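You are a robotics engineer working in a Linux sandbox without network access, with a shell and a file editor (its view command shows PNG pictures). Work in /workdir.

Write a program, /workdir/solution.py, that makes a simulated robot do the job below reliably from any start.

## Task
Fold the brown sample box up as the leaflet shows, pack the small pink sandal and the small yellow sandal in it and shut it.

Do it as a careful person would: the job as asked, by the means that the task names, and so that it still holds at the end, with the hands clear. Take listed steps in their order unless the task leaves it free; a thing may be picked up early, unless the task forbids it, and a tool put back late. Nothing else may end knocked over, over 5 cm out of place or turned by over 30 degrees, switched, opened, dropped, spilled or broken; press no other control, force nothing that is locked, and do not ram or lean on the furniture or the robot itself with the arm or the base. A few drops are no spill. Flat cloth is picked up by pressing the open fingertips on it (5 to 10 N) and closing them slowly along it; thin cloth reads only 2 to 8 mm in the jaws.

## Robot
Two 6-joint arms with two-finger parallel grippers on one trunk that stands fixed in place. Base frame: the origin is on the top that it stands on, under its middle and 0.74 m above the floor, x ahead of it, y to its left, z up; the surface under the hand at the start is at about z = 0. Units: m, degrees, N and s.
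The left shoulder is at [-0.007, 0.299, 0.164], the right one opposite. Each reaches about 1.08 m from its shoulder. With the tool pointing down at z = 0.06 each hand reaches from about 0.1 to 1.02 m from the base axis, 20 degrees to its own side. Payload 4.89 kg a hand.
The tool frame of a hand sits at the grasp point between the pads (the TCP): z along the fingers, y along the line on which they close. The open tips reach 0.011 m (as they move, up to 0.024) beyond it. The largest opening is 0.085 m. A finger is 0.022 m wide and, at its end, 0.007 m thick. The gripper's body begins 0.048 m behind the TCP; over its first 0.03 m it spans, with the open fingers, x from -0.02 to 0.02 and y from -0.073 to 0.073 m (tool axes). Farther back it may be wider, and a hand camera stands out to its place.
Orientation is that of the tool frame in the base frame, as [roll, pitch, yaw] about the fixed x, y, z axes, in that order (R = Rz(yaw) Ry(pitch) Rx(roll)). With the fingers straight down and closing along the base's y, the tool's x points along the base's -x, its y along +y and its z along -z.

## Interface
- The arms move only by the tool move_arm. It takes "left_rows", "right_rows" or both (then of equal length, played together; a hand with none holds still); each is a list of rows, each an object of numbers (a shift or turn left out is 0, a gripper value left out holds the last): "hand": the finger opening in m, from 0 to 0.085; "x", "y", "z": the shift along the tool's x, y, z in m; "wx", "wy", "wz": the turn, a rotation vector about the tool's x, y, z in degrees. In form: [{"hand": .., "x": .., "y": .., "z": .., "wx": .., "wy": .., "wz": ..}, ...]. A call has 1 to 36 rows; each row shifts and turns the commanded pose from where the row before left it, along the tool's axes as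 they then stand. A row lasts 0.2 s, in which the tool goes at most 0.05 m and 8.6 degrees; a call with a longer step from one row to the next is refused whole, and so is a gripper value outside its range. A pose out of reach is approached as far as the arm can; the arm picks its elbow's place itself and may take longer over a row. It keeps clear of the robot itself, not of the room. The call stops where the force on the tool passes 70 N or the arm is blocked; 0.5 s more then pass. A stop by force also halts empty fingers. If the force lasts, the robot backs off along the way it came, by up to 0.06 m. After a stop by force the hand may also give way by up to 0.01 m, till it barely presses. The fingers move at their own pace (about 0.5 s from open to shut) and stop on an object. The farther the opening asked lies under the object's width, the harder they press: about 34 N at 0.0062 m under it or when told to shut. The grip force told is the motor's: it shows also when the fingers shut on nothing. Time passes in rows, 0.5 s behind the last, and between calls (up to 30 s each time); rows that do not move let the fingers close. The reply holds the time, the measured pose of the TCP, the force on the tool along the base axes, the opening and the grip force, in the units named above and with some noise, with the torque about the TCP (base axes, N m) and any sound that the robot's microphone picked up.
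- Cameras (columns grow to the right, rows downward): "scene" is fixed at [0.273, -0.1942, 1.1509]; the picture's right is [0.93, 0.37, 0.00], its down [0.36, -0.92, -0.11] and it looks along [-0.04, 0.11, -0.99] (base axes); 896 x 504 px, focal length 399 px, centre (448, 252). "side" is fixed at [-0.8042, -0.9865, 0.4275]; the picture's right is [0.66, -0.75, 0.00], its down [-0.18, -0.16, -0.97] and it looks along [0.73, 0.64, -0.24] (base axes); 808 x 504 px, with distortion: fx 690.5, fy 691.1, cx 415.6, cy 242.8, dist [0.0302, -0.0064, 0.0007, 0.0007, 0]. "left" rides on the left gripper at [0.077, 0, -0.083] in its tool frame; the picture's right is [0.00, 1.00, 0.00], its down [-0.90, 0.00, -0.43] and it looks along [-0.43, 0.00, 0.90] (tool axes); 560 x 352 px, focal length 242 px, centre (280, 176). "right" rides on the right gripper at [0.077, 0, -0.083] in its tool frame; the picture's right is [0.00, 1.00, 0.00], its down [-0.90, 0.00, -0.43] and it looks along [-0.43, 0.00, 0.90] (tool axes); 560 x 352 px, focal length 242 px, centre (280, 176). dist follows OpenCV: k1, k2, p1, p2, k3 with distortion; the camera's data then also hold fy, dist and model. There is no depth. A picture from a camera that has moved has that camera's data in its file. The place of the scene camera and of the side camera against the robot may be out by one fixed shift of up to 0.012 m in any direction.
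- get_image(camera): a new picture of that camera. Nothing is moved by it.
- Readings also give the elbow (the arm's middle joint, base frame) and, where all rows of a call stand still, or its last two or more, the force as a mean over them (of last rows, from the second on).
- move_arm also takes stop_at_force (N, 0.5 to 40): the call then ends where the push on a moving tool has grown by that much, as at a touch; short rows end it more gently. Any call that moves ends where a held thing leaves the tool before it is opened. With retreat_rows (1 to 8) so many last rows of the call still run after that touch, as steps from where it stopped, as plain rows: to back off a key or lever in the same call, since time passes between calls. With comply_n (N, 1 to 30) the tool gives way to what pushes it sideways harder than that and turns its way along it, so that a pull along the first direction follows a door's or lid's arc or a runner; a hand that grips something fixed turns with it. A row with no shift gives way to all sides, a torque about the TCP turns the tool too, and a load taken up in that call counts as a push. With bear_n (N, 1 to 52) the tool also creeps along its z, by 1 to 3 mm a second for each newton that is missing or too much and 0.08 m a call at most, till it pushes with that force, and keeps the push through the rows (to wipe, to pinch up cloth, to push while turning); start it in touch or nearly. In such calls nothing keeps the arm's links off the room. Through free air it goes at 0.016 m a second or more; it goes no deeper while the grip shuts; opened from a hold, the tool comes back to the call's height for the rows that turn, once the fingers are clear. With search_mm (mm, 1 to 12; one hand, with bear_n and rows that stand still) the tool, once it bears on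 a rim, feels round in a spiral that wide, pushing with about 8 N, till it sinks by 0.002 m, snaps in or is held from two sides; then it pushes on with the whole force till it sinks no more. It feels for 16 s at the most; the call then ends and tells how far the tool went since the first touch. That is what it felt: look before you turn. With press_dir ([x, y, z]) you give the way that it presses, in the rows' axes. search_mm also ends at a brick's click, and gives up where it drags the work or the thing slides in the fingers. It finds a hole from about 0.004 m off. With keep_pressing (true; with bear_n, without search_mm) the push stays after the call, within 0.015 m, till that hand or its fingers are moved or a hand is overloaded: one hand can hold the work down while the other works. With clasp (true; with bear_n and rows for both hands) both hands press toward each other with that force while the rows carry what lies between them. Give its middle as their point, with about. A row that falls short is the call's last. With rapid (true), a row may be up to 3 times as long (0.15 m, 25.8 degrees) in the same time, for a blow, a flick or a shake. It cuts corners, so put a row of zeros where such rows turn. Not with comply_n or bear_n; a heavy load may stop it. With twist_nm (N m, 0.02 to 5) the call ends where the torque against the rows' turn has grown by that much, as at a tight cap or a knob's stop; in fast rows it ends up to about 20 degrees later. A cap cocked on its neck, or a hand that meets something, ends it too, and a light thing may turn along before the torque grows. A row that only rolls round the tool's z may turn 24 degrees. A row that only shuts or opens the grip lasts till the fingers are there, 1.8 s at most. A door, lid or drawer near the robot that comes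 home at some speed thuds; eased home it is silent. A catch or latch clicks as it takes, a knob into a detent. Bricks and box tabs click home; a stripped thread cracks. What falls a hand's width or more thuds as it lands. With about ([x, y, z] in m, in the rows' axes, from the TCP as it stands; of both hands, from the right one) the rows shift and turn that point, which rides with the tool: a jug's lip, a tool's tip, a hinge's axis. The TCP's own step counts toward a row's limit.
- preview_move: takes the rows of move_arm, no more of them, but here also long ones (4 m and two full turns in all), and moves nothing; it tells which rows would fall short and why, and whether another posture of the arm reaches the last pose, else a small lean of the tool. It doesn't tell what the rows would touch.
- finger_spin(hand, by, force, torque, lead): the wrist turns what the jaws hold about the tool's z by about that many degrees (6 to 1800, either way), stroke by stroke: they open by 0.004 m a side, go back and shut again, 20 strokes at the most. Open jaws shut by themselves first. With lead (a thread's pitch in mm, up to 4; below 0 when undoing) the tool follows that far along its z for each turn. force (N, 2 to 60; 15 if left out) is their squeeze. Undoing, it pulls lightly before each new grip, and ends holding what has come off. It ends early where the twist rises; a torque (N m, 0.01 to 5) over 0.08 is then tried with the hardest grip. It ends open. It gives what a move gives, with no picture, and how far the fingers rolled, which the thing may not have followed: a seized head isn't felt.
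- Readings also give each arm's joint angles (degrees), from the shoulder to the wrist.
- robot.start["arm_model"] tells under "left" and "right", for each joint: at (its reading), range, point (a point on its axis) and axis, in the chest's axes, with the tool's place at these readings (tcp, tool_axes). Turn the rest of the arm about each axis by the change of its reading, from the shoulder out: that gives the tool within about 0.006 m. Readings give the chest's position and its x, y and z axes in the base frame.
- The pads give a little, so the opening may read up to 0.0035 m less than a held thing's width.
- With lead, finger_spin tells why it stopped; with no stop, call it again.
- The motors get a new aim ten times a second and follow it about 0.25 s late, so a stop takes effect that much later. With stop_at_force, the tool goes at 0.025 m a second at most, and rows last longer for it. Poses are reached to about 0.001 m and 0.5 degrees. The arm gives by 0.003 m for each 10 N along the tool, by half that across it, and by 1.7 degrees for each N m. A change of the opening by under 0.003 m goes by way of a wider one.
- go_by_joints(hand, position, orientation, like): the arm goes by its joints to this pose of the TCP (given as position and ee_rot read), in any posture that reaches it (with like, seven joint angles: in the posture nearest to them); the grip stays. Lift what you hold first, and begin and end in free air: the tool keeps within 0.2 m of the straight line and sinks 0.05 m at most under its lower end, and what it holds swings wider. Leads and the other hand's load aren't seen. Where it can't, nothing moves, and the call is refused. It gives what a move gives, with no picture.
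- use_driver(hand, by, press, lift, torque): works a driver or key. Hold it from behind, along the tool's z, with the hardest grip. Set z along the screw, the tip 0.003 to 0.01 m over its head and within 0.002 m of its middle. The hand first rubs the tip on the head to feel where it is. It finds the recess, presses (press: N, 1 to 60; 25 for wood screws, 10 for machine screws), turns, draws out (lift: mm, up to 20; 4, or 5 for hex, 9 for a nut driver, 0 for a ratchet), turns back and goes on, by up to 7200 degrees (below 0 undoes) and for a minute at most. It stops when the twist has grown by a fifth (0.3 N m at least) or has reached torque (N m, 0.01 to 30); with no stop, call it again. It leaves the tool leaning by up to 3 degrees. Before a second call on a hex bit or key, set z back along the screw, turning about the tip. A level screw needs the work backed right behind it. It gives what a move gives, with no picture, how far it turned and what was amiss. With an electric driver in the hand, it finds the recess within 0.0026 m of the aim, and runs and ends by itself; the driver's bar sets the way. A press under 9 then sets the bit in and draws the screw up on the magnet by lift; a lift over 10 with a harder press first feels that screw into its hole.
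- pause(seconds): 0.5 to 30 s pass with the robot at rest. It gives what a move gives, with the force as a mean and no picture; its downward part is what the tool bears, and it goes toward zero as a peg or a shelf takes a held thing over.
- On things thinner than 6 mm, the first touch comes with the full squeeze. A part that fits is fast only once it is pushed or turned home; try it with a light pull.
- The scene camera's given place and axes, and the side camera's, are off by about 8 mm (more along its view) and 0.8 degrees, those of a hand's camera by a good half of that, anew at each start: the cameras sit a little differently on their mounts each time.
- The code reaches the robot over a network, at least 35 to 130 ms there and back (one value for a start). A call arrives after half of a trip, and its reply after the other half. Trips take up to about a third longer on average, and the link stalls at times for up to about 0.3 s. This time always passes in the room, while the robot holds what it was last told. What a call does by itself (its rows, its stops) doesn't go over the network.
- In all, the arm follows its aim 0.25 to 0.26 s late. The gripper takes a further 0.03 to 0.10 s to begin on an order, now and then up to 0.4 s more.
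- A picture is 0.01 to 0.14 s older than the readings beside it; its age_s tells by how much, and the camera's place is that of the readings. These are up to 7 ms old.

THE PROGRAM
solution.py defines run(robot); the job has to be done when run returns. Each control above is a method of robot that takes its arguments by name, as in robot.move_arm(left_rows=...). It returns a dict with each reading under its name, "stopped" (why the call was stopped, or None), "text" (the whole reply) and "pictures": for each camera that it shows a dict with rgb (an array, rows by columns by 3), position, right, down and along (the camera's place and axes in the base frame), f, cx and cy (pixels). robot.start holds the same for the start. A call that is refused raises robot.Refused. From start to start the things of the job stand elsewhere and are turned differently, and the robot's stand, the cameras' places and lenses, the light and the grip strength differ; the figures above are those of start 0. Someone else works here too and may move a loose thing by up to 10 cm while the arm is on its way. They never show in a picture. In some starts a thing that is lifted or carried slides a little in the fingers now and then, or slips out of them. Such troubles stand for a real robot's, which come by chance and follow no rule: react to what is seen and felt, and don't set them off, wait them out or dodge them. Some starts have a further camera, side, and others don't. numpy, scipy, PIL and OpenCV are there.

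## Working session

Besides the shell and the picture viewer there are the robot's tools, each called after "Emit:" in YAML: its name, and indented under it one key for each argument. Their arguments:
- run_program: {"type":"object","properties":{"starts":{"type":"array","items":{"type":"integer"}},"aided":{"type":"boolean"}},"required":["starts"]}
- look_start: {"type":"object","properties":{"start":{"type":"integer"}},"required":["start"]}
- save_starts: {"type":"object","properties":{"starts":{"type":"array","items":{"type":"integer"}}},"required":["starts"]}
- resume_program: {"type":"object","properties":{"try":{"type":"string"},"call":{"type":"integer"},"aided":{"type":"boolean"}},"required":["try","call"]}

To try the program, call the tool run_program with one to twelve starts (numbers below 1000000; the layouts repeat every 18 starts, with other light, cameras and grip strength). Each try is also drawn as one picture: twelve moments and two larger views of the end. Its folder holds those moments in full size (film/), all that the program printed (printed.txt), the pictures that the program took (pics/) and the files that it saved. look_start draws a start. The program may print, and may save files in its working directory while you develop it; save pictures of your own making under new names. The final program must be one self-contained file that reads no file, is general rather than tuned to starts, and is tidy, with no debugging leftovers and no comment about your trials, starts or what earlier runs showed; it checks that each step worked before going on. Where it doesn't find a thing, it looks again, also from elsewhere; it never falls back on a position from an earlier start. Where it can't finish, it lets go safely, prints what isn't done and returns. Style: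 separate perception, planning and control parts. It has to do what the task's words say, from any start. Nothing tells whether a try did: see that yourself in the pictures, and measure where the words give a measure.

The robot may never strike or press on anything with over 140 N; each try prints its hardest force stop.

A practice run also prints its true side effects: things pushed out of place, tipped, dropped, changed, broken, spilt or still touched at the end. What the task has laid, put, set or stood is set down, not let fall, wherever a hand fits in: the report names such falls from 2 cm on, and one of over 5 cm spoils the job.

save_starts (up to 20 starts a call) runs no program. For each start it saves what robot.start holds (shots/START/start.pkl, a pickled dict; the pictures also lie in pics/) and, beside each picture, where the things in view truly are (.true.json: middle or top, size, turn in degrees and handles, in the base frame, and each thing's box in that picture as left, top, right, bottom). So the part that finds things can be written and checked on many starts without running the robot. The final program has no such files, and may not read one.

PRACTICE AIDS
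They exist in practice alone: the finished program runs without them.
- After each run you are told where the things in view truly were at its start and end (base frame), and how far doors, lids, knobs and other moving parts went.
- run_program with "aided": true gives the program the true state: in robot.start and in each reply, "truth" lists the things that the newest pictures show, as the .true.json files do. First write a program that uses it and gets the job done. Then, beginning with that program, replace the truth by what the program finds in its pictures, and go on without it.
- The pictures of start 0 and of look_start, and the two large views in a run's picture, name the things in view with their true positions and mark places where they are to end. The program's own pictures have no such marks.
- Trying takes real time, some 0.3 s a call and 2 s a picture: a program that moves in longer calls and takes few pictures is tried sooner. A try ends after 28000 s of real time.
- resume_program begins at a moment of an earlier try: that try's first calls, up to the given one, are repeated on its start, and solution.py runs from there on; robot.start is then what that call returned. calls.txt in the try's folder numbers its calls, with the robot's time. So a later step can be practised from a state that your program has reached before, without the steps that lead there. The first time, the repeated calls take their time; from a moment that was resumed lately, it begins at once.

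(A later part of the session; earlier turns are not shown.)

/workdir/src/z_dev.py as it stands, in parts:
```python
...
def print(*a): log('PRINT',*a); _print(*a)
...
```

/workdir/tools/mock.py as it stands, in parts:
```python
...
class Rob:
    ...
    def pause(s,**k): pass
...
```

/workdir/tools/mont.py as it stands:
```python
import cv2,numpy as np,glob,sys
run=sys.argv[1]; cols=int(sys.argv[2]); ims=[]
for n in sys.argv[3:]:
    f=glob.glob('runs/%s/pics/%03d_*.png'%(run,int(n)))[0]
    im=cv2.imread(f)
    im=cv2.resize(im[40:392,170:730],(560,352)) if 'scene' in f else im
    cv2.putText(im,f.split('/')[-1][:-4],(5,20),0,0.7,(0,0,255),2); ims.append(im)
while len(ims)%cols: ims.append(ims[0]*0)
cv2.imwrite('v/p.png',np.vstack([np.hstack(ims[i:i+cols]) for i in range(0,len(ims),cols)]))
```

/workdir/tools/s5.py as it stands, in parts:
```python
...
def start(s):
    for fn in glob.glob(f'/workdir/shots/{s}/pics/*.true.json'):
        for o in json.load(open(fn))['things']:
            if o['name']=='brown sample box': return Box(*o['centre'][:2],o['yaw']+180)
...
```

View /workdir/v/p.png

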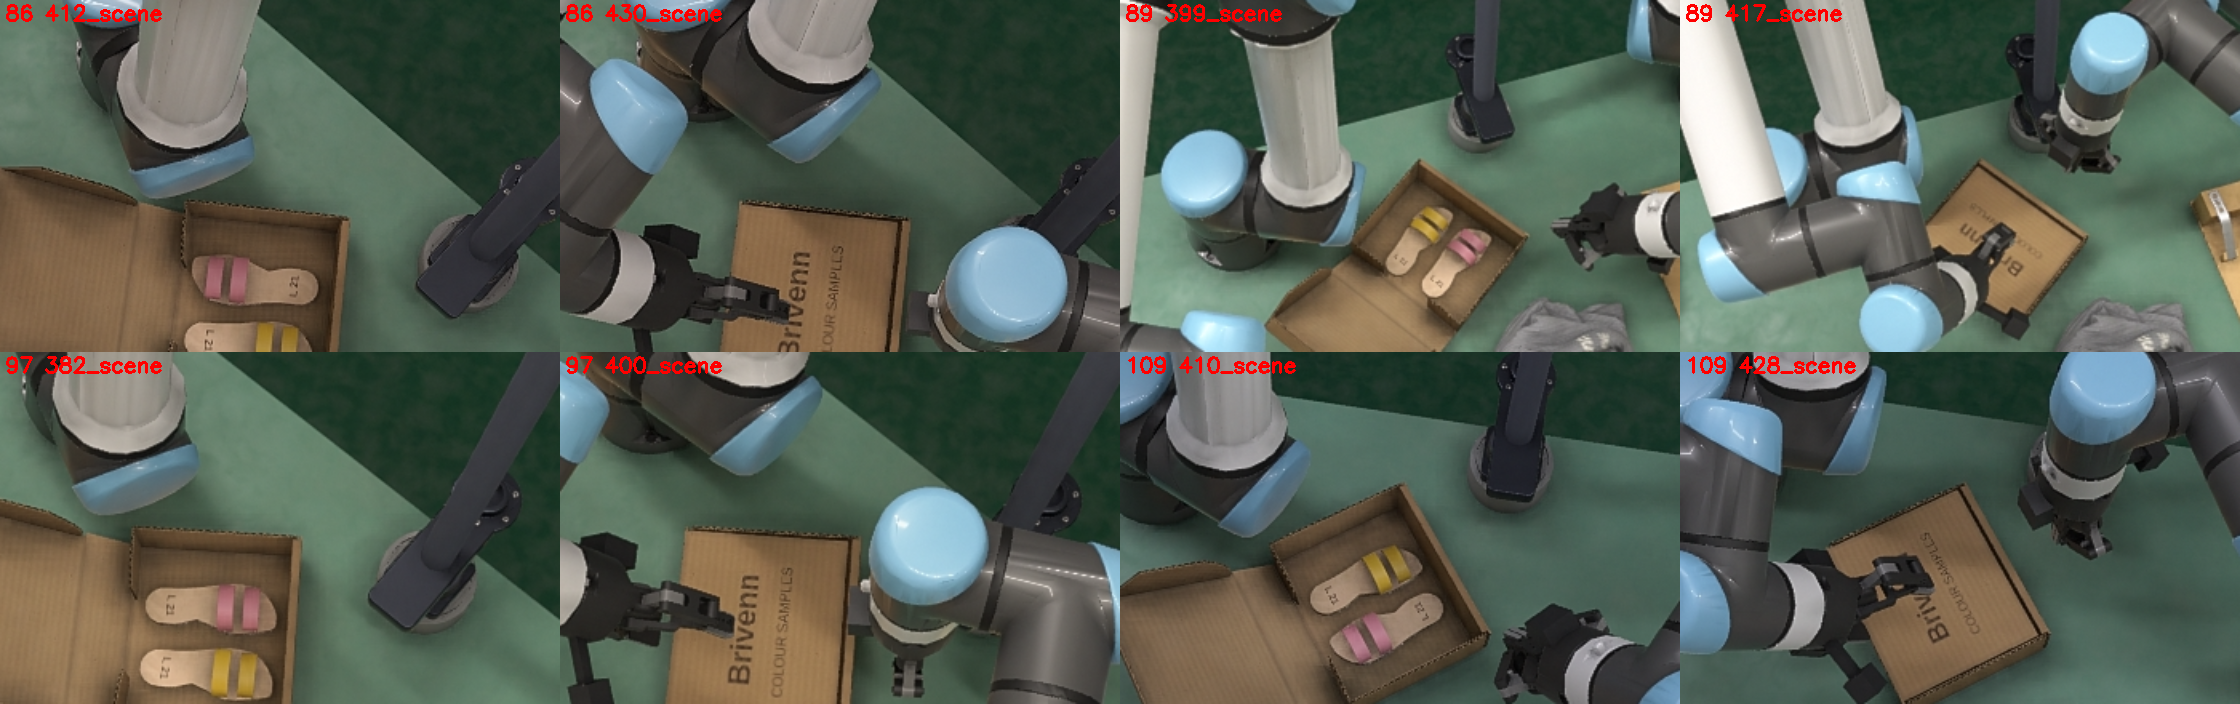

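```bash
cd /workdir && ls runs/108_start104/pics | grep png | tail -36 | tr '\n' ' '; sed -n '385,417p' runs/108_start104/calls.txt | tr '\n' ';'; python3 tools/mont.py 108_start104 376 386 387 390 391 394 404 405 407 412 422 423; cp v/p.png v/p104.png; echo; ls runs/108_start86/pics | grep png | head -60 | tr '\n' ' '; head -70 runs/108_start86/calls.txt | tr '\n' ';'; cat src/z_dev.py; cat tools/b.sh; cat exp/all.py
```

```text
349_right.png 356_scene.png 357_left.png 358_right.png 368_scene.png 369_left.png 370_right.png 371_scene.png 372_left.png 373_right.png 376_left.png 386_left.png 387_scene.png 388_left.png 389_right.png 390_scene.png 391_left.png 392_right.png 394_left.png 404_scene.png 405_left.png 406_right.png 407_scene.png 408_left.png 409_right.png 412_right.png 422_right.png 423_scene.png 424_left.png 425_right.png 428_scene.png 429_left.png 430_right.png 446_scene.png 447_left.png 448_right.png 385 653.5 s move_arm;386 659.0 s move_arm;387 660.6 s move_arm;388 661.8 s move_arm;389 663.3 s move_arm;390 664.7 s move_arm;391 664.7 s get_image;392 664.8 s get_image;393 664.9 s get_image;394 665.0 s get_image;395 673.9 s move_arm;396 678.4 s move_arm;397 678.5 s get_image;398 678.6 s get_image;399 678.7 s get_image;400 680.0 s move_arm;401 680.9 s move_arm;402 681.7 s move_arm;403 686.6 s move_arm;404 688.8 s move_arm;405 690.7 s move_arm;406 692.1 s move_arm;407 695.3 s move_arm;408 696.2 s move_arm;409 698.5 s move_arm;410 700.3 s move_arm;411 701.7 s move_arm;412 704.0 s move_arm;413 705.4 s move_arm;414 708.9 s pause;415 709.0 s get_image;416 709.1 s get_image;417 709.2 s get_image;
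000_left.png 000_right.png 000_scene.png 000_side.png 001_scene.png 002_left.png 003_right.png 007_right.png 009_right.png 012_right.png 013_scene.png 019_left.png 021_left.png 024_left.png 025_scene.png 028_left.png 029_scene.png 032_left.png 041_left.png 042_scene.png 043_scene.png 044_left.png 045_right.png 048_left.png 060_left.png 063_scene.png 064_left.png 065_right.png 072_scene.png 073_left.png 074_right.png 080_scene.png 081_left.png 082_right.png 101_scene.png 102_left.png 103_right.png 107_scene.png 108_left.png 109_right.png 117_scene.png 118_left.png 119_right.png 135_scene.png 136_left.png 137_right.png 141_scene.png 142_left.png 143_right.png 155_scene.png 156_left.png 157_right.png 162_scene.png 163_left.png 164_right.png 176_scene.png 177_left.png 178_right.png 181_scene.png 182_left.png 1 0.1 s get_image;2 0.3 s get_image;3 0.4 s get_image;4 4.4 s move_arm;5 7.7 s move_arm;6 7.8 s get_image;7 10.9 s move_arm;8 11.0 s get_image;9 14.3 s move_arm;10 14.4 s get_image;11 14.5 s get_image;12 22.6 s move_arm;13 26.0 s move_arm;14 29.9 s move_arm;15 30.0 s get_image;16 33.3 s move_arm;17 33.4 s get_image;18 41.1 s move_arm;19 41.2 s get_image;20 41.3 s get_image;21 46.7 s move_arm;22 46.8 s get_image;23 46.9 s get_image;24 53.1 s move_arm;25 53.2 s get_image;26 54.5 s move_arm;27 57.5 s move_arm;28 59.7 s move_arm;29 61.5 s move_arm;30 62.9 s move_arm;31 68.2 s move_arm;32 68.3 s get_image;33 68.4 s get_image;34 68.6 s get_image;35 68.8 s get_image;36 68.9 s get_image;37 75.5 s move_arm;38 75.6 s get_image;39 76.8 s move_arm;40 79.8 s move_arm;41 81.4 s move_arm;42 83.0 s move_arm;43 84.0 s move_arm;44 85.7 s move_arm;45 86.8 s move_arm;46 88.8 s move_arm;47 90.2 s move_arm;48 90.3 s get_image;49 95.0 s move_arm;50 95.0 s get_image;51 95.2 s get_image;52 95.3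 s get_image;53 97.4 s move_arm;54 98.4 s move_arm;55 99.2 s move_arm;56 100.8 s move_arm;57 102.4 s move_arm;58 102.5 s get_image;59 102.6 s get_image;60 102.7 s get_image;61 108.1 s move_arm;62 115.9 s move_arm;63 119.9 s move_arm;64 120.0 s get_image;65 120.1 s get_image;66 120.2 s get_image;67 122.5 s move_arm;68 123.8 s move_arm;69 124.5 s move_arm;70 126.1 s move_arm;

import time, pickle, json, sys, base64, traceback
np.set_printoptions(suppress=True,linewidth=200)
_AIM=open('aims.txt','w'); _LOG=open('log.txt','w')
def log(*a): _print(*a,file=_LOG,flush=True)
_print=print; _T0=time.time(); LIMIT=2400
def print(*a): log('PRINT',*a); _print(*a)
SHORT={'front':'fw','top':'wt','inner':'iw','back':'bw','lid':'lid','flap':'lf'}
for _s,_n in ((1,'l'),(-1,'r')): SHORT.update({('side',_s):_n+'s',('wing',_s):_n+'lw',('ear',_s,1):_n+'fe',('ear',_s,-1):_n+'be'})
class Spy:
    def __init__(s,robot):
        s.job=None; s.r=robot; s.start=robot.start; s.n=0; s.T={}; s.take(robot.start); s.Refused=robot.Refused; s.t=0; s.last=''
    def mark(s):
        j=s.job; d={k:v for k,v in vars(j).items() if k not in('robot','arms','balances') and not callable(v)}
        P=lambda p:p and (*map(float,p.origin[:2]),float(p.angle))
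        d['box']=P(j.box); d['sandals']={c:P(p) for c,p in j.sandals.items()}; d['aim']=j.arms.aim; d['packed']={c:P(p) for c,p in j.packed.items()}
        _print(json.dumps([s.n,base64.b64encode(pickle.dumps(d)).decode()]),file=_AIM,flush=True)
    def take(s,rep):
        if 'truth' in rep: s.T.update({t['name'].replace('brown sample box','').strip() or 'box':t for t in rep['truth']})
        s.t=rep.get('time',getattr(s,'t',0))
    def __getattr__(s,k):
        def f(**kw):
            if time.time()-_T0>LIMIT: raise TimeoutError('WATCHDOG')
            t0=time.time(); rep=getattr(s.r,k)(**kw); t0=time.time()-t0
            if k!='preview_move': s.n+=1
            s.take(rep)
            if k=='move_arm':
                who=[fr for fr in traceback.extract_stack() if fr.name not in('f','send','move','must','grip','settle','push','bear_down')][-1]
                nt=[l[:170] for l in rep['text'].split('\n') if l and not re.match(r'(time|left_|right_|chest|left joints|right joints)',l) and 'stops so far' not in l]
                h=[h for h in HANDS if h+'_rows' in kw][0]; B=s.job.box or Place(0,0,0); A=angles(s); old=set(s.last.split()); s.last=A; x=s.T.get('box')
                log(' #%d'%s.n,who.name,h[0],len(kw[h+'_rows']),(B.local(np.array(rep[h+'_position']))*1000).round().astype(int),'F',(np.array(rep[h+'_contact_force'])@B.axes).round(1 if who.name=='raise_panel' else 0).astype(float if who.name=='raise_panel' else int),'w%.1f'%(rep[h+'_gripper_width']*1000),
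                    x and (B.local(np.array(x['centre']))[:2]*1000).round().astype(int),x and round(wrap(x['yaw']+180-B.angle)),x and x['tilt'] or '',' '.join(a for a in A.split() if a not in old),'SLOW%.0f'%t0 if t0>6+len(kw[h+'_rows']) else '',*nt)
            return rep
        return f
def true_angles(spy): return {(''.join(w[0] for w in k.split()) if ' ' in k else k):v['now'] for k,v in spy.T.items() if 'now' in v}
def angles(spy): return ' '.join('%s=%.0f'%(k,v) for k,v in sorted(true_angles(spy).items()) if abs(v)>0.7)+''.join(' shirt=%.0f,%.0f'%tuple(2*round(500*x) for x in t['centre'][:2]) for k,t in spy.T.items() if k=='grey t-shirt')
def true_box(spy):
    T=spy.T; b=T['box']; az=b['yaw']+180; B=Place(*b['centre'][:2],az); d=[]
    for k,t in T.items():
        if k in('lid flap','inner wall','lid') and 'pivot' in t and t['pivot'][2]<0.006:
            l=B.local(np.array(t['pivot'])); d.append((l[1],l[0]))
    if d:
        d=np.array(d); az-=math.degrees((d[:,0]*d[:,1]).sum()/(d[:,0]**2).sum())
    return Place(*b['centre'][:2],az)
def true_sandal(spy,c):
    t=spy.T.get('small %s sandal'%c); return t and Place(*t['centre'][:2],t['yaw'])
fmt=lambda p:p and '(%.0f,%.0f,%.1f)'%(*p.origin[:2]*1000,p.angle)
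dif=lambda a,b:a and b and '[%.1f %.1f %.1f]'%(*b.local(a.origin)[:2]*1000,wrap(a.angle-b.angle))
def begin(robot):
    spy=Spy(robot); job=spy.job=Job(spy); G=globals()
    if RESUME:
        spy.n=RESUME[0]; d=pickle.loads(base64.b64decode(RESUME[1])); job.arms.aim=d.pop('aim'); vars(job).update(d)
        job.box=job.box and Place(*job.box); job.sandals={c:Place(*p) for c,p in job.sandals.items()}; job.packed={c:Place(*job.packed[c]) if isinstance(job.packed,dict) else Place(*job.box.local(job.sandals[c].origin)[:2],job.sandals.pop(c).angle-job.box.angle) for c in job.packed}
    def wrapf(name,after):
        old=G[name]
        def new(*a,**k):
            t=time.time(); r=old(*a,**k); after(r,time.time()-t,*a); return r
        G[name]=new
    def seen(f,t,*a):
        A=true_angles(spy)
        log('FIT #%d t%.0f'%(spy.n,spy.t),fmt(f.box),'box' in spy.T and dif(f.box,true_box(spy)),f.agreed,f.denied,(f.spread[:3]*(1000,1000,1)).round(1),'' if f.sound else 'UNSOUND',
            ' '.join('%s=%.0f/%.0f'%(SHORT[c],v,A.get(SHORT[c],999)) for c,v in f.angles.items() if abs(v)>2 or abs(A.get(SHORT[c],0))>2).replace('/999',''),'%.1fs'%t)
    wrapf('track_box',seen)
    wrapf('plan_pair',lambda r,t,*a:log('pair',round(r[0],3),r[1] and (r[1][0],int(r[1][1]),int(r[1][2])),'%.1fs'%t))
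    wrapf('plan_transfer',lambda r,t,*a:log('transfer',round(r[0],3),r[1] and (r[1][0],*r[1][1],fmt(r[1][2][1])),'%.1fs'%t))
    wrapf('plan_legs',lambda r,t,*a:(t>2 or r is None) and log('legs',r and [h for h,p in r],'%.1fs'%t))
    def ss(r,t,views,c,low,high):
        T=true_sandal(spy,c)
        if high[0]-low[0]<0.2 or (r and T and not r.near(T,0.012,10)): log('sandal',c,fmt(r),dif(r,T),T and (spy.T['small %s sandal'%c]['centre'][2],spy.T['small %s sandal'%c]['tilt']))
    wrapf('search_sandal',ss)
    old=job.persist
    def persist(what,done,action,*a):
        def act():
            log('STEP',what,'#%d t%.0f'%(spy.n,spy.t),time.strftime('%X'),fmt(job.box),'box' in spy.T and dif(job.box,true_box(spy))); spy.mark(); action()
        old(what,done,act,*a)
    job.persist=persist
    return spy,job
def run(robot):
    spy,job=begin(robot)
    try: main(spy,job)
    except Exception as e: log('EXC',repr(e)[:300],[(f.name,f.lineno) for f in traceback.extract_tb(e.__traceback__)])
    spy.mark(); log('END #%d t%.0f'%(spy.n,spy.t),time.strftime('%X'),angles(spy))
#!/bin/bash
# b.sh exp.py [run call]
cd /workdir; cat src/[a-y]_*.py src/z_dev.py $1 > solution.py
python3 - $2 $3 >> solution.py <<'Q'
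import sys,json,glob
r=None
if len(sys.argv)>2:
    for f in glob.glob('runs/%s*/**/aims.txt'%sys.argv[1],recursive=True):
        for l in open(f):
            j=json.loads(l)
            if j[0]==int(sys.argv[2]): r=j
    assert r
print('RESUME=',r)
Q
python3 -m py_compile solution.py; date
def main(spy,job): job.work()
```

View /workdir/v/p104.png

```text
read_image /workdir/v/p104.png failed: ret.returncode=1, ret.stderr=b'convert: the picture is 210560x352 pixels; each side may be at most 4096\n'
```

```bash
cd /workdir && python3 tools/mont.py 108_start104 4 371 376 386 387 388 394 404 407 412 422 423 428; cp v/p.png v/p104.png; python3 tools/mont.py 108_start86 3 29 32 41 42 48 60; cp v/p.png v/p86.png
```

```text
(no output)
```

View /workdir/v/p104.png

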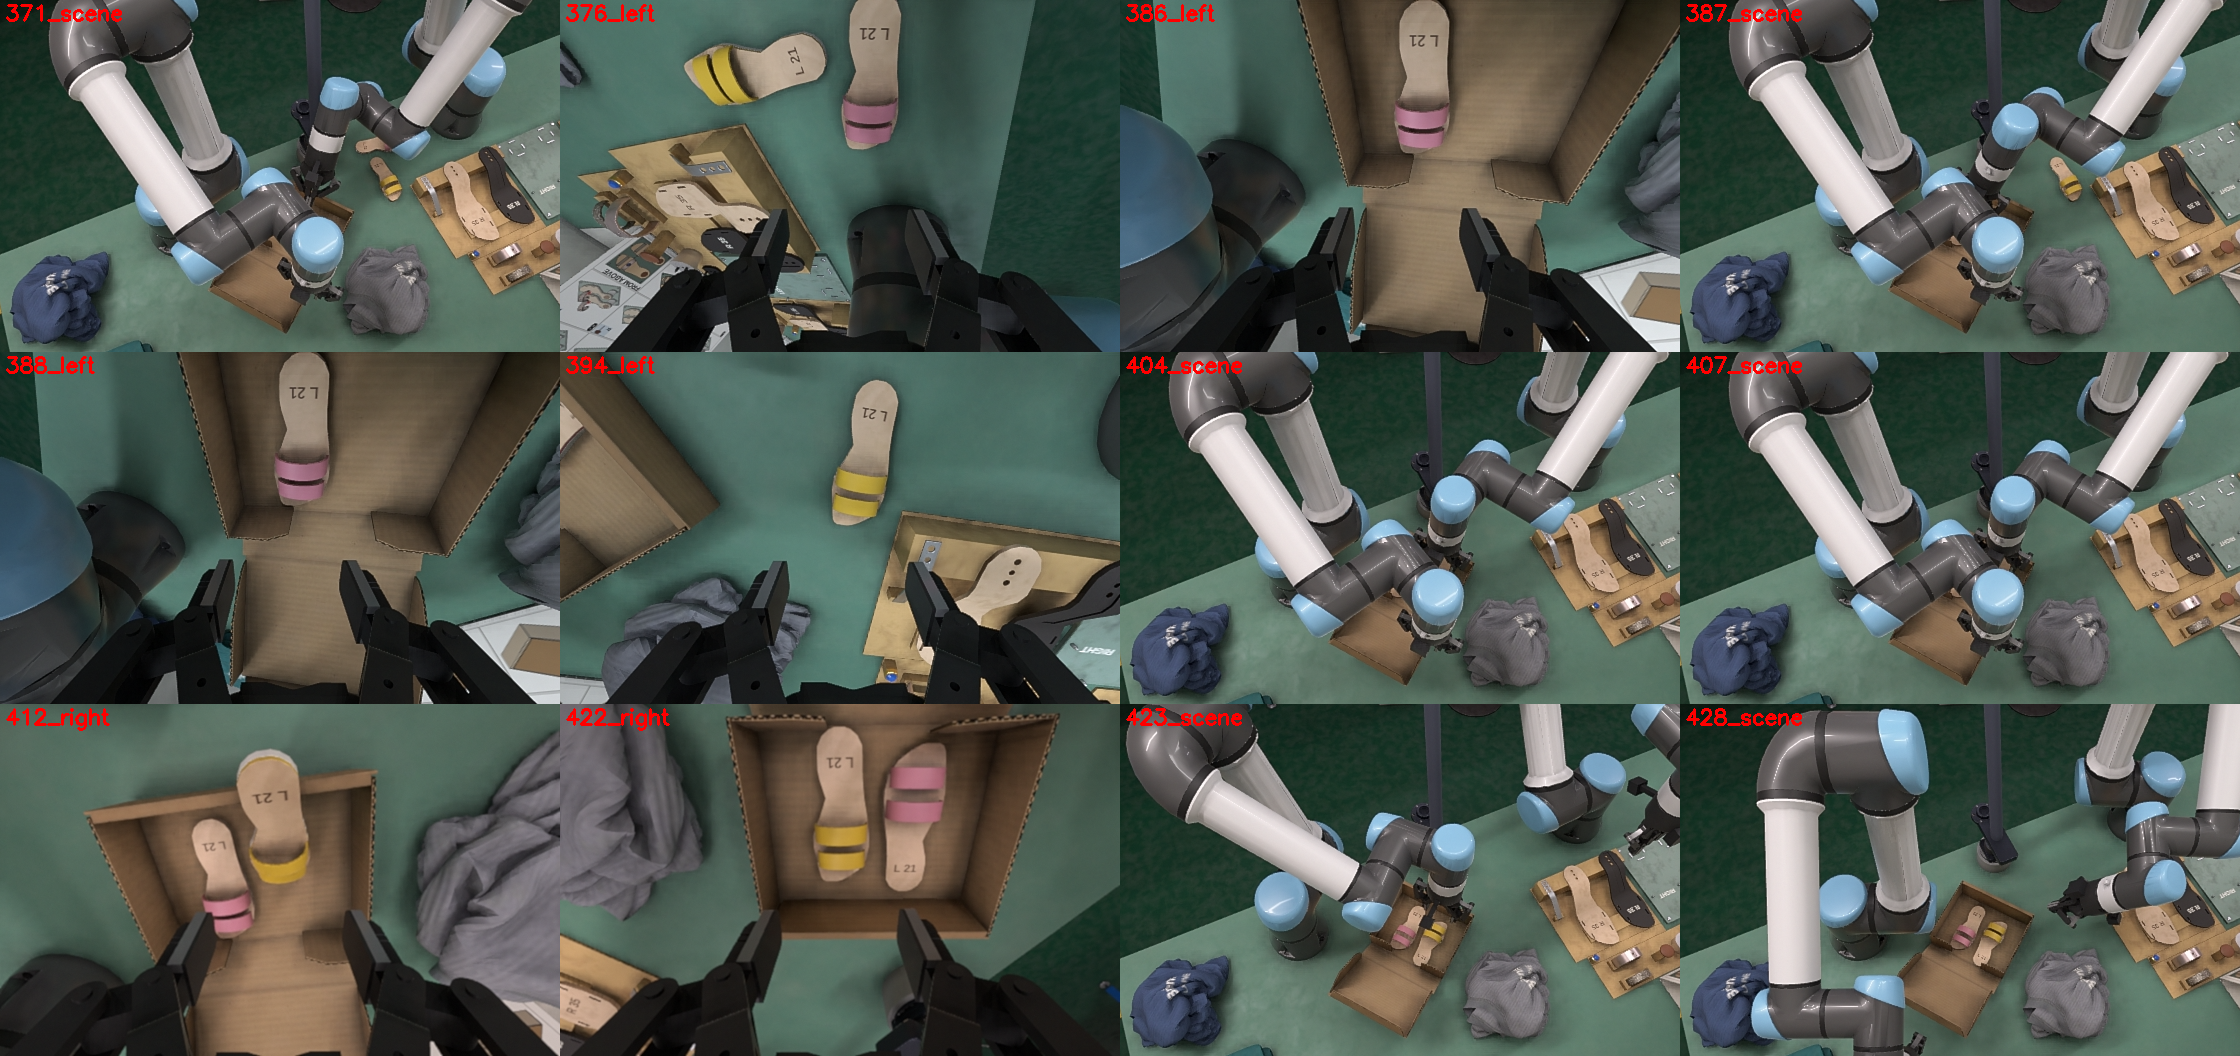

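View /workdir/v/p86.png

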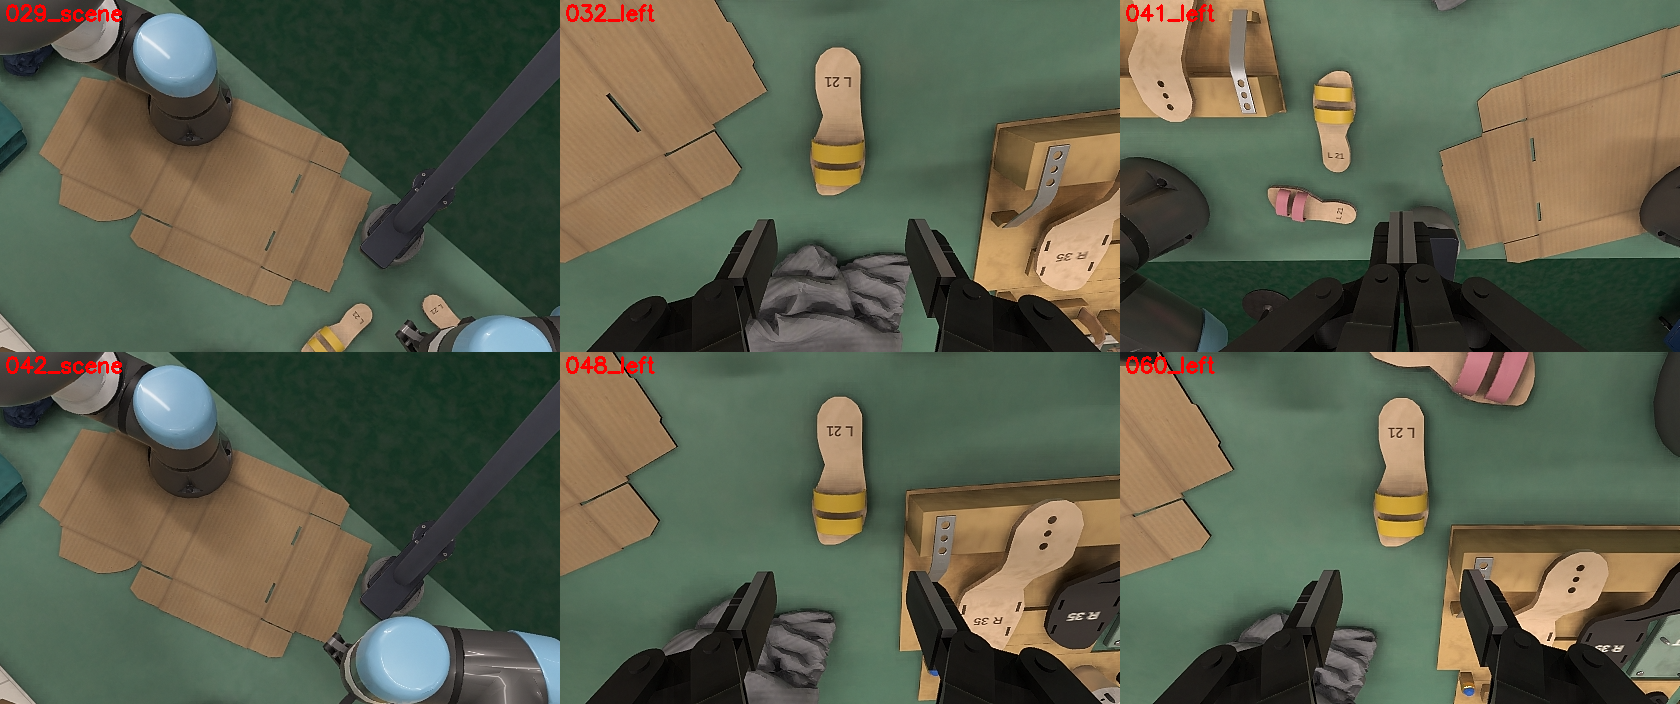

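```bash
cd /workdir && cat src/b_kin.py | sed -n 1,147p; sed -n 1,142p src/c_plan.py; cat runs/108_start104/pics/405_left.json; cat runs/108_start104/pics/406_right.json; cat runs/108_start104/pics/394_left.json; cat runs/108_start104/pics/392_right.json
cat > solution.py <<'E'
def run(robot):
    print(robot.start["text"][:1500])
    print(robot.start["stopped"])
    print(robot.pause(seconds=1)["text"][:700])
E
```

```text
# ----------------------------------------------------------------------------------------------
# Planning: arm kinematics and clearances
# ----------------------------------------------------------------------------------------------

MIRROR = {"right": vec(1, 1, 1), "left": vec(1, -1, 1)}
SHOULDER = vec(0.06, -0.42, 0.164)
JOINT_RANGE = np.array([[-170, 170], [-95, 112], [2, 164], [-66, 273], [-170, 170], [-175, 175]], float)
UPPER_ARM, FOREARM, WRIST_OFFSET, WRIST_LINK, TOOL_LENGTH = 0.425, 0.392, 0.134, 0.1, 0.242
RADII = vec(0.082, 0.06, 0.05, 0.065, 0.038, 0.04, 0.04, 0.04,
            0.042, 0.024, *[0.011, 0.011, 0.018, 0.018, 0.014, 0.014], *[0.006] * 4)
FOREARM_LINK, HAND_LINK, PAD_LINK = 4, 8, 16
POLE = [((0, 0, 0), (0, 0, 0.04), 0.05), ((0.03, 0, 0.085), (-0.1, 0, 0.085), 0.035), ((-0.01, 0, 0.09), (-0.16, 0, 1.0), 0.035)]
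FOOTINGS = [(SHOULDER * m * vec(1, 1, 0), SHOULDER * m, 0.095) for m in MIRROR.values()]


def capsules(parts):
    """Parts (end, end, radius) as arrays of ends and of radii."""
    return np.array([part[:2] for part in parts], float), vec(*[part[2] for part in parts])


def tip_reach(opening):
    """How far the fingertips stand out beyond the grasp point."""
    return np.sqrt(0.0575 ** 2 - (opening / 2 - 0.0057) ** 2) - 0.033


def level(angles):
    return np.stack([np.cos(angles), np.sin(angles), 0 * angles], -1)


def inverse_kinematics(hand, positions, axes):
    """The joint angles for each of the tool poses; not a number where a pose is out of reach."""
    m = MIRROR[hand]
    z, x = axes[..., 2] * m, axes[..., 0] * m
    wrist = positions * m - TOOL_LENGTH * z - SHOULDER
    with np.errstate(invalid="ignore"):
        pan = np.arctan2(wrist[..., 1], wrist[..., 0]) - np.arcsin(WRIST_OFFSET / np.hypot(wrist[..., 0], wrist[..., 1]))
        ahead, aside = level(pan), level(pan + np.pi / 2)
        link = np.cross(z, aside)
        size = np.sqrt(dots(link, link))
        link /= np.where(size < 0.2, np.nan, size)[..., None]
        root = wrist - WRIST_LINK * link
        r, h = dots(root, ahead), root[..., 2]
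        elbow = np.arccos((r * r + h * h - UPPER_ARM ** 2 - FOREARM ** 2) / (2 * UPPER_ARM * FOREARM))
        lift = np.arctan2(r, h) - np.arctan2(FOREARM * np.sin(elbow), UPPER_ARM + FOREARM * np.cos(elbow))
        q = np.degrees(np.stack([pan, lift, elbow, lift + elbow - np.arctan2(-link[..., 2], dots(link, ahead)),
                                 np.arccos(dots(z, aside)), np.arctan2(dots(np.cross(x, link), z), -dots(link, x))], -1))
        q[..., 3] = (q[..., 3] + 66) % 360 - 66
    return q


def forward_kinematics(hand, q):
    """The tool's place and axes, and the two ends of each arm link, for each set of joint angles."""
    m, q = MIRROR[hand], np.radians(q)
    ahead, aside = level(q[..., 0]), level(q[..., 0] + np.pi / 2)
    lift, elbow, bend, tilt, roll = (q[..., i, None] for i in range(1, 6))
    upper = np.sin(lift) * ahead + np.cos(lift) * UP
    fore = np.sin(lift + elbow) * ahead + np.cos(lift + elbow) * UP
    link = np.cos(lift + elbow - bend) * ahead - np.sin(lift + elbow - bend) * UP
    z = np.cos(tilt) * aside + np.sin(tilt) * np.cross(aside, link)
    x = -np.cos(roll) * link - np.sin(roll) * np.cross(z, link)
    shoulder = SHOULDER + 0 * aside
    hub = shoulder + 0.138 * aside
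    joint = shoulder + 0.007 * aside + UPPER_ARM * upper
    first = joint + FOREARM * fore
    second = first + (WRIST_OFFSET - 0.007) * aside
    wrist = second + WRIST_LINK * link
    links = np.array([(shoulder - 0.16 * UP, shoulder - 0.01 * UP), (hub - 0.1 * aside, hub + 0.02 * aside),
                      (hub, hub + 0.4 * upper), (joint + 0.03 * aside, joint + 0.165 * aside),
                      (joint + 0.01 * fore, first), (first - 0.02 * aside, first + 0.12 * aside),
                      (second - 0.01 * link, second + 0.11 * link), (wrist - 0.02 * z, wrist + 0.06 * z)])
    return ((wrist + TOOL_LENGTH * z) * m, np.stack([x * m, np.cross(z * m, x * m), z * m], -1),
            np.moveaxis(links, (0, 1), (-3, -2)) * m)


def hand_links(opening):
    """The gripper's body, camera, knuckles and pads in the tool frame."""
    t, half, o = tip_reach(opening), opening / 2, 0 * opening
    links = [((o, o, o - 0.15), (o, o, o - 0.1)), ((o + 0.08, o - 0.008, o - 0.09), (o + 0.08, o + 0.008, o - 0.09))]
    links += [((o, s * (half + 0.022), t - 0.052), (o, s * (0.052 + opening * 0.12), -0.065 - opening / 4)) for s in (1, -1)]
    links += [((o, s * (half + 0.008), t - 0.05), (o, o + s * 0.013, o - 0.077)) for s in (1, -1)]
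    links += [((o, s * (half + 0.012), t - 0.045), (o, s * (half + 0.02), t - 0.052)) for s in (1, -1)]
    links += [((o + x, s * (half + 0.004), t - 0.005), (o + x, s * (half + 0.008), t - 0.04))
              for s in (1, -1) for x in (-0.006, 0.006)]
    return np.moveaxis(np.array(links), (0, 1, 2), (-3, -2, -1))


def capsule_gap(first, second):
    """The least distance between two sets of capsules, each as (pairs of ends, radii)."""
    a, b = first[0][..., 0, :], second[0][..., 0, :]
    u, v = first[0][..., 1, :] - a, second[0][..., 1, :] - b
    bt, vt = b.swapaxes(-1, -2), v.swapaxes(-1, -2)
    uu, uv, vv = dots(u, u)[..., None] + 1e-12, u @ vt, dots(v, v)[..., None, :] + 1e-12
    uw, vw = dots(u, a)[..., None] - u @ bt, a @ vt - dots(v, b)[..., None, :]
    ww = dots(a, a)[..., None] + dots(b, b)[..., None, :] - 2 * a @ bt
    s = np.clip((uv * vw - vv * uw) / np.maximum(uu * vv - uv * uv, 1e-14), 0, 1)
    t = np.clip((uv * s + vw) / vv, 0, 1)
    s = np.clip((uv * t - uw) / uu, 0, 1)
    apart = np.sqrt(np.abs(ww + s * (s * uu + 2 * uw - 2 * t * uv) + t * (t * vv - 2 * vw)))
    return (apart - first[1][:, None] - second[1]).min((-1, -2))


class Postures:
    """One arm at an array of joint angles, as capsules."""

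    def __init__(self, hand, q, openings):
        self.hand, self.reached = hand, ~np.isnan(q).any(-1)
        self.q, self.openings = np.nan_to_num(q), openings + np.zeros(q.shape[:-1])
        self.positions, self.axes, arm = forward_kinematics(hand, self.q)
        gripper = hand_links(self.openings) @ self.axes.swapaxes(-1, -2)[..., None, :, :]
        self.links = np.concatenate([arm, gripper + self.positions[..., None, None, :]], -3)

    @classmethod
    def along(cls, hand, *paths):
        """The postures at the tool poses of paths that are all of one length."""
        positions, axes, openings = (np.array([[pose[i] for pose in path] for path in paths]) for i in range(3))
        return cls(hand, inverse_kinematics(hand, positions, axes), openings)

    def __getitem__(self, index):
        some = copy.copy(self)
        vars(some).update({name: values[index] for name, values in vars(self).items() if name != "hand"})
        return some

    def part(self, first=0, last=None):
        return self.links[..., first:last, :, :], RADII[first:last]

    def lowest(self, first, last=None):
        return (self.links[..., first:last, :, 2].min(-1) - RADII[first:last]).min(-1)

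    def own_margin(self):
        """What is to spare toward the joint limits, the table, the pole and the arm itself."""
        joints = np.minimum(self.q - JOINT_RANGE[:, 0], JOINT_RANGE[:, 1] - self.q).min(-1)
        beyond = self.part(FOREARM_LINK + 1, PAD_LINK)
        return np.where(self.reached, np.min([
            (joints - 3) * 0.003, self.lowest(FOREARM_LINK, HAND_LINK + 2) - 0.01, capsule_gap(self.part(1), capsules(POLE)),
            capsule_gap(beyond, self.part(0, 1)) - 0.025, capsule_gap(beyond, self.part(1, 3)) - 0.045,
            capsule_gap(self.part(HAND_LINK, PAD_LINK), self.part(FOREARM_LINK, FOREARM_LINK + 1)) - 0.045], 0), -1.0)

    def margin_to(self, other):
        """What is to spare toward the other arm in all of its postures."""
        gaps = []
        for own, others, least in (((0, HAND_LINK), (0, PAD_LINK - 4), 0.042), ((HAND_LINK, PAD_LINK - 4), (0, HAND_LINK), 0.042),
                                   ((HAND_LINK, PAD_LINK - 4), (HAND_LINK, PAD_LINK - 4), 0.025)):
            ends, radii = other.part(*others)
            ends = ends.reshape(-1, 2, 3)
            gaps.append(capsule_gap(self.part(*own), (ends, np.resize(radii, len(ends)))) - least)
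        return np.min(gaps, 0)

# ----------------------------------------------------------------------------------------------
# Planning: the room, the box and free paths
# ----------------------------------------------------------------------------------------------

FRINGE = 0.025
RESTS = {"left": [(vec(0.3, 0.3, 0.3), pointing_down(180), 0.0)],
         "right": [(vec(0.36, -0.42, 0.3), pointing_down(180), 0.0), (vec(-0.225, -0.64, 0.35), pointing_down(38), 0.0)]}


def panel_edges(box, angles):
    """The two ends of each panel's edges, and which of these edges are raised."""
    corners = [(slab[::2] + slab[1::2]) / 2 @ axes.T + origin for slab, axes, origin in zip(SLABS, *panel_frames(box, angles))]
    ends = np.concatenate([np.stack([ring, np.roll(ring, -1, 0)], 1) for ring in corners])
    return ends, ends[..., 2].mean(1) > 0.011


def sandal_parts(sandal):
    return [(sandal.at(-0.048, 0), sandal.at(0, 0), 0.02), (sandal.at(0.02, 0, 0.003), sandal.at(0.042, 0, 0.003), 0.027)]


class Room:
    """What there is to keep clear of: heaps and loose things, the box's raised panels, and what lies beyond the work area."""

    def __init__(self, heaps=(), loose=(), walls=(), floor=0.075):
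        self.things, self.walls, self.floor = [*heaps, *loose], list(walls), floor
        self.fringed = [*((*heap[:2], heap[2] + FRINGE) for heap in heaps), *loose]

    def margin(self, postures, walls=False):
        ends, radii = postures.part(FOREARM_LINK)
        x, y, z = np.moveaxis(ends, -1, 0)
        beyond = np.maximum((0.7 * z - np.maximum(x - 0.49, -0.72 - y)) / 1.22, z - 0.27)
        margins = [postures.own_margin(), (beyond.min(-1) - radii).min(-1)]
        if self.things:
            margins.append(capsule_gap((ends, radii), capsules(self.things)))
        if walls and self.walls:
            margins += [capsule_gap(postures.part(1, HAND_LINK), capsules(self.walls)) - 0.025,
                        capsule_gap(postures.part(HAND_LINK), capsules(self.walls))]
        return np.min(margins, 0)

    def scores(self, postures, costs, walls=False):
        """The least margin along each path, less its cost; a jump of the wrist counts as a failure."""
        jumps = (np.abs(np.diff(postures.q, axis=-2)) > 120).any((-1, -2))
        return np.where(jumps, -1.0, np.minimum(self.margin(postures, walls).min(-1), 0.03)) - costs

    def crowding(self, boxes, angles):
        """For each of the box's places, how deep its raised edges and its flat ones get into other things."""
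        ends, up = panel_edges(Place(0, 0, 0), angles)
        ends = np.array([ends @ box.axes.T + box.origin for box in boxes])[:, :, None]
        raised_gaps = capsule_gap((ends[:, up], vec(0.006)), capsules(self.fringed + POLE + FOOTINGS))
        flat_gaps = capsule_gap((ends[:, ~up], vec(0.0)), capsules(self.fringed)) if self.things else np.zeros((len(boxes), 0))
        return -raised_gaps.min(1, initial=0.0), -flat_gaps.min(1, initial=0.0)


def free_path(start, goal, margins):
    """Joint angles from start to goal along which none of margins(q) gets worse than at the ends."""
    least = margins(np.array([start, goal])).min(0, initial=0.0) - 0.002

    def reach(a, b):
        shares = steps(0, 1, 2.5 / max(2.5, np.abs(b - a).max()))
        blocked = (margins(a + (b - a) * shares[:, None]) < least).any(1)
        return np.argmax(blocked) / len(shares) if blocked.any() else 1.0

    if reach(start, goal) == 1.0:
        return [start, goal]
    rng = np.random.default_rng(1)
    low = np.maximum(np.minimum(start, goal) - vec(35, 35, 45, 45, 30, 40), JOINT_RANGE[:, 0])
    high = np.minimum(np.maximum(start, goal) + vec(35, 35, 45, 45, 30, 40), JOINT_RANGE[:, 1])
    low[4], high[4] = max(low[4], 20), min(high[4], 160)
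    weight = vec(1, 1, 1, 0.5, 0.5, 0.2)
    trees = [([start], [-1]), ([goal], [-1])]

    def grow(tree, target):
        near = int(np.argmin(np.abs((np.array(tree[0]) - target) * weight).sum(1)))
        share = reach(tree[0][near], target)
        if share > 0:
            tree[0].append(tree[0][near] + (target - tree[0][near]) * (share if share == 1.0 else 0.8 * share))
            tree[1].append(near)
        return share

    def branch(tree):
        nodes, i = [], len(tree[0]) - 1
        while i >= 0:
            nodes.append(tree[0][i])
            i = tree[1][i]
        return nodes

    for count in range(400):
        first, second = trees[count % 2], trees[1 - count % 2]
        if grow(first, rng.uniform(low, high)) > 0 and grow(second, first[0][-1]) == 1.0:
            path = branch(trees[0])[::-1] + branch(trees[1])[1:]
            for _ in range(40):
                if len(path) < 3:
                    break
                i = int(rng.integers(len(path) - 2))
                j = int(rng.integers(i + 1, len(path) - 1))
                a = path[i] + (path[i + 1] - path[i]) * rng.uniform() ** 2
                b = path[j + 1] + (path[j] - path[j + 1]) * rng.uniform() ** 2
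                if reach(path[i], path[j + 1]) == 1.0:
                    path = path[:i + 1] + path[j + 1:]
                elif reach(a, b) == 1.0:
                    path = path[:i + 1] + [a, b] + path[j + 1:]
            return path
    return None


def plan_travel(room, hand, start, goal, other, load=0.0):
    """Tool poses that lead through free air from start to goal, or None; load tells how far a held thing stands out."""
    opening, other = max(start[2], goal[2]), Postures.along(OTHER[hand], [other])
    ends = Postures.along(hand, [(*end[:2], opening) for end in (start, goal)])
    lowest = min(room.floor + load / 2, ends.lowest(HAND_LINK).min())

    def margins(q):
        postures = Postures(hand, q, opening)
        spare = [room.margin(postures, True), postures.margin_to(other) - 0.012, postures.lowest(HAND_LINK) - lowest]
        if load:
            held = np.repeat(postures.positions[:, None, None], 2, 2)
            spare.append(capsule_gap((held, vec(load)), capsules(POLE + FOOTINGS + room.walls)))
        return np.column_stack(spare)

    if not ends.reached.all() or ends.margin_to(other)[0, 1] < -0.006:
        return None
    corners = free_path(*ends.q[0], margins)
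    if corners is None:
        return None
    path, last = [], start
    joints = np.array([a + (b - a) * share for a, b in zip(corners, corners[1:])
                       for share in steps(0, 1, 1 / max(1.0, np.abs(b - a).max()))])
    dense = [(position, axes, goal[2]) for position, axes in zip(*forward_kinematics(hand, joints)[:2])]
    for here, ahead in zip(dense, dense[1:]):
        if np.linalg.norm(ahead[0] - last[0]) > 0.047 or np.trace(last[1].T @ ahead[1]) < 1 + 2 * cosd(8.2):
            path.append(here)
            last = here
    return path + [goal]


def free_rests(room, hand):
    """Where the hand may wait; once a panel stands, only its nearest rest counts."""
    rests = RESTS[hand][:1] if room.walls else RESTS[hand]
    return [pose for pose in rests if room.margin(Postures.along(hand, [pose]), True).min() > 0]


{"position": [0.1569, -0.0345, 0.2183], "right": [0.8011, 0.5986, 0.0], "down": [0.5403, -0.7231, 0.4304], "along": [0.2577, -0.3448, -0.9027], "f": 242.0, "cx": 280.0, "cy": 176.0, "age_s": 0.055}{"position": [0.3259, -0.1514, 0.2801], "right": [0.7974, 0.6035, 0.0048], "down": [0.5436, -0.7215, 0.4291], "along": [0.2624, -0.3395, -0.9033], "f": 242.0, "cx": 280.0, "cy": 176.0, "age_s": 0.049}{"position": [0.1186, 0.1166, 0.2349], "right": [-0.1429, 0.9897, 0.0039], "down": [0.8954, 0.1276, 0.4264], "along": [0.4215, 0.0644, -0.9045], "f": 242.0, "cx": 280.0, "cy": 176.0, "age_s": 0.047}{"position": [0.326, -0.1515, 0.2801], "right": [0.7974, 0.6034, 0.0049], "down": [0.5435, -0.7216, 0.429], "along": [0.2624, -0.3395, -0.9033], "f": 242.0, "cx": 280.0, "cy": 176.0, "age_s": 0.04}
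```

Emit:
resume_program:
  try: "108_start104"
  call: 368

```text
start 104: the program ran to its end; ended at 634 s after 1 calls; force stops 0; side effects: yellow sample is still touched; picture: runs/109_start104/film.png
truly, at the start (base frame, m): brown sample box middle [0.117, -0.242, 0.002], turned -162.0 degrees; small pink sandal middle [0.053, 0.178, 0.015], turned 76.0 degrees; brown sample box inside top [0.117, -0.243, 0.003], turned -162.0 degrees; small yellow sandal middle [0.184, 0.043, 0.015], turned -8.0 degrees; grey t-shirt middle [0.43, -0.019, 0.047]; blue t-shirt middle [0.125, -0.739, 0.047]; folded teal t-shirt middle [0.467, -0.724, 0.029], turned -89.0 degrees; box leaflet middle [0.638, -0.316, 0.133], turned -91.0 degrees; folded teal t-shirt middle [0.484, -0.719, 0.009], turned -91.0 degrees; jewel stud middle [0.438, 0.234, 0.022], turned 0.0 degrees; brown sample box left front ear middle [0.205, -0.094, 0.002], turned to -0.0 degrees (shut 90.0, open 0.0); brown sample box left side middle [0.241, -0.201, 0.002], turned to 0.0 degrees (shut 90.0, open 0.0); bent shank middle [0.257, 0.212, 0.035], turned 0.0 degrees; brown sample box lid flap middle [0.221, -0.557, 0.002], turned to 0.0 degrees (shut 90.0, open 0.0); tall silver strap middle [0.47, 0.302, 0.034], turned 0.0 degrees; brown sample box left back ear middle [0.276, -0.307, 0.002], turned to 0.0 degrees (shut 90.0, open 0.0)
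truly, at the end (base frame, m): brown sample box middle [0.191, -0.132, 0.002], turned -143.0 degrees; small pink sandal middle [0.167, -0.156, 0.018], turned -54.0 degrees; small yellow sandal middle [0.185, -0.069, 0.141], turned -53.0 degrees; brown sample box left lid wing middle [0.384, -0.226, 0.102], turned to 90.0 degrees (shut 90.0, open 0.0); brown sample box wall top middle [0.141, -0.065, 0.06], turned to 82.9 degrees (shut 90.0, open 0.0); brown sample box inner wall middle [0.143, -0.068, 0.032], turned to 96.3 degrees (shut 90.0, open 0.0); brown sample box left side middle [0.272, -0.071, 0.031], turned to 89.9 degrees (shut 90.0, open 0.0); brown sample box lid flap middle [0.351, -0.344, 0.152], turned to 62.2 degrees (shut 90.0, open 0.0); brown sample box front wall middle [0.139, -0.063, 0.031], turned to 89.6 degrees (shut 90.0, open 0.0); brown sample box left front ear middle [0.199, -0.022, 0.031], turned to 89.6 degrees (shut 90.0, open 0.0); brown sample box lid middle [0.312, -0.293, 0.082], turned to -0.5 degrees (shut 90.0, open 0.0); brown sample box left back ear middle [0.298, -0.154, 0.031], turned to 93.0 degrees (shut 90.0, open 0.0); brown sample box right front ear middle [0.083, -0.109, 0.031], turned to 89.6 degrees (shut 90.0, open 0.0); brown sample box right side middle [0.11, -0.193, 0.031], turned to 88.9 degrees (shut 90.0, open 0.0); brown sample box back wall middle [0.258, -0.22, 0.018], turned to 35.2 degrees (shut 90.0, open 0.0); brown sample box right back ear middle [0.183, -0.241, 0.031], turned to 92.5 degrees (shut 90.0, open 0.0)
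truly, parts that move: brown sample box left front ear turns from 90 (shut) to 0 (open) degrees: -0 at the start, -78.8 to 162.2 on the way, 89.6 at the end; brown sample box left side turns from 90 (shut) to 0 (open) degrees: 0 at the start, 0 to 161.6 on the way, 89.9 at the end; brown sample box lid flap turns from 90 (shut) to 0 (open) degrees: 0 at the start, -0.1 to 121.5 on the way, 62.2 at the end; brown sample box left back ear turns from 90 (shut) to 0 (open) degrees: 0 at the start, -78.8 to 159.5 on the way, 93 at the end; brown sample box front wall turns from 90 (shut) to 0 (open) degrees: -0 at the start, -5 to 90.5 on the way, 89.6 at the end; brown sample box wall top turns from 90 (shut) to 0 (open) degrees: -0 at the start, -0.5 to 84.3 on the way, 82.9 at the end; brown sample box back wall turns from 90 (shut) to 0 (open) degrees: -0 at the start, -8.1 to 90.5 on the way, 35.2 at the end; brown sample box right side turns from 90 (shut) to 0 (open) degrees: 0 at the start, 0 to 162.1 on the way, 88.9 at the end
time: 632.7
left_position: [0.2062, -0.0979, 0.15]
left_ee_rot: [-179.9, 0.0, 126.8]
left_contact_force: [0.3, -0.2, 0.3]
left_moment: [-0.04, 0.03, 0.01]
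left_gripper_width: 0.0528
left_gripper_force: 26.8
left_joint angles: [59.7, 10.6, 0.0, 108.4, 119.0, 89.9, 6.6]
left_elbow: [0.0935, 0.3495, 0.5817]
right_position: [0.3735, -0.2134, 0.1961]
right_ee_rot: [179.8, -0.1, 127.2]
right_contact_force: [-0.3, 0.3, -0.6]
right_moment: [0.01, -0.03, -0.01]
right_gripper_width: 0.04
right_gripper_force: 0.0
right_joint angles: [12.3, -16.2, 0.0, 126.2, 110.2, 89.8, 65.2]
right_elbow: [-0.0564, -0.4393, 0.5705]
left joints allow a turn about the tool's z of: [180.0, -160.0]
chest position: [0.0002, 0.0001, 0.164]
chest axes: [[1.0, 0.0, 0.0], [0.0, 1.0, 0.0], [0.0, 0.0, 1.0]]
None
time: 634.3
left_position: [0.2063, -0.0977, 0.15]
left_ee_rot: [-179.9, 0.0, 126.8]
left_contact_force: [-0.1, 0.2, -0.5]
left_mean force: [0.12, 0.15, -0.38]
left_moment: [0.0, 0.0, 0.0]
left_gripper_width: 0.0528
left_gripper_force: 26.7
left_joint angles: [59.7, 10.6, 0.0, 108.4, 119.0, 89.9, 6.6]
left_elbow: [0.0935, 0.3495, 0.5817]
right_position: [0.3735, -0.2133, 0.1961]
right_ee_rot: [179.8, -0.1, 127.2]
right_contact_force: [0.9, -0.1, -0.5]
right_mean force: [0.05, -0.06, 0.07]
right_moment: [0.03, 0.02, 0.0]
right_gripper_width: 0.04
right_gripper_force: 0.2
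right_joint angles: [12.3, -16.2, 0.0, 126.2, 110.2, 89.8, 65.2]
right_elbow: [-0.0553, -0.4372, 0.5715]
chest position: [0
```

```bash
cd /workdir && cp old/final_v6.py solution.py
```

```text
(no output)
```

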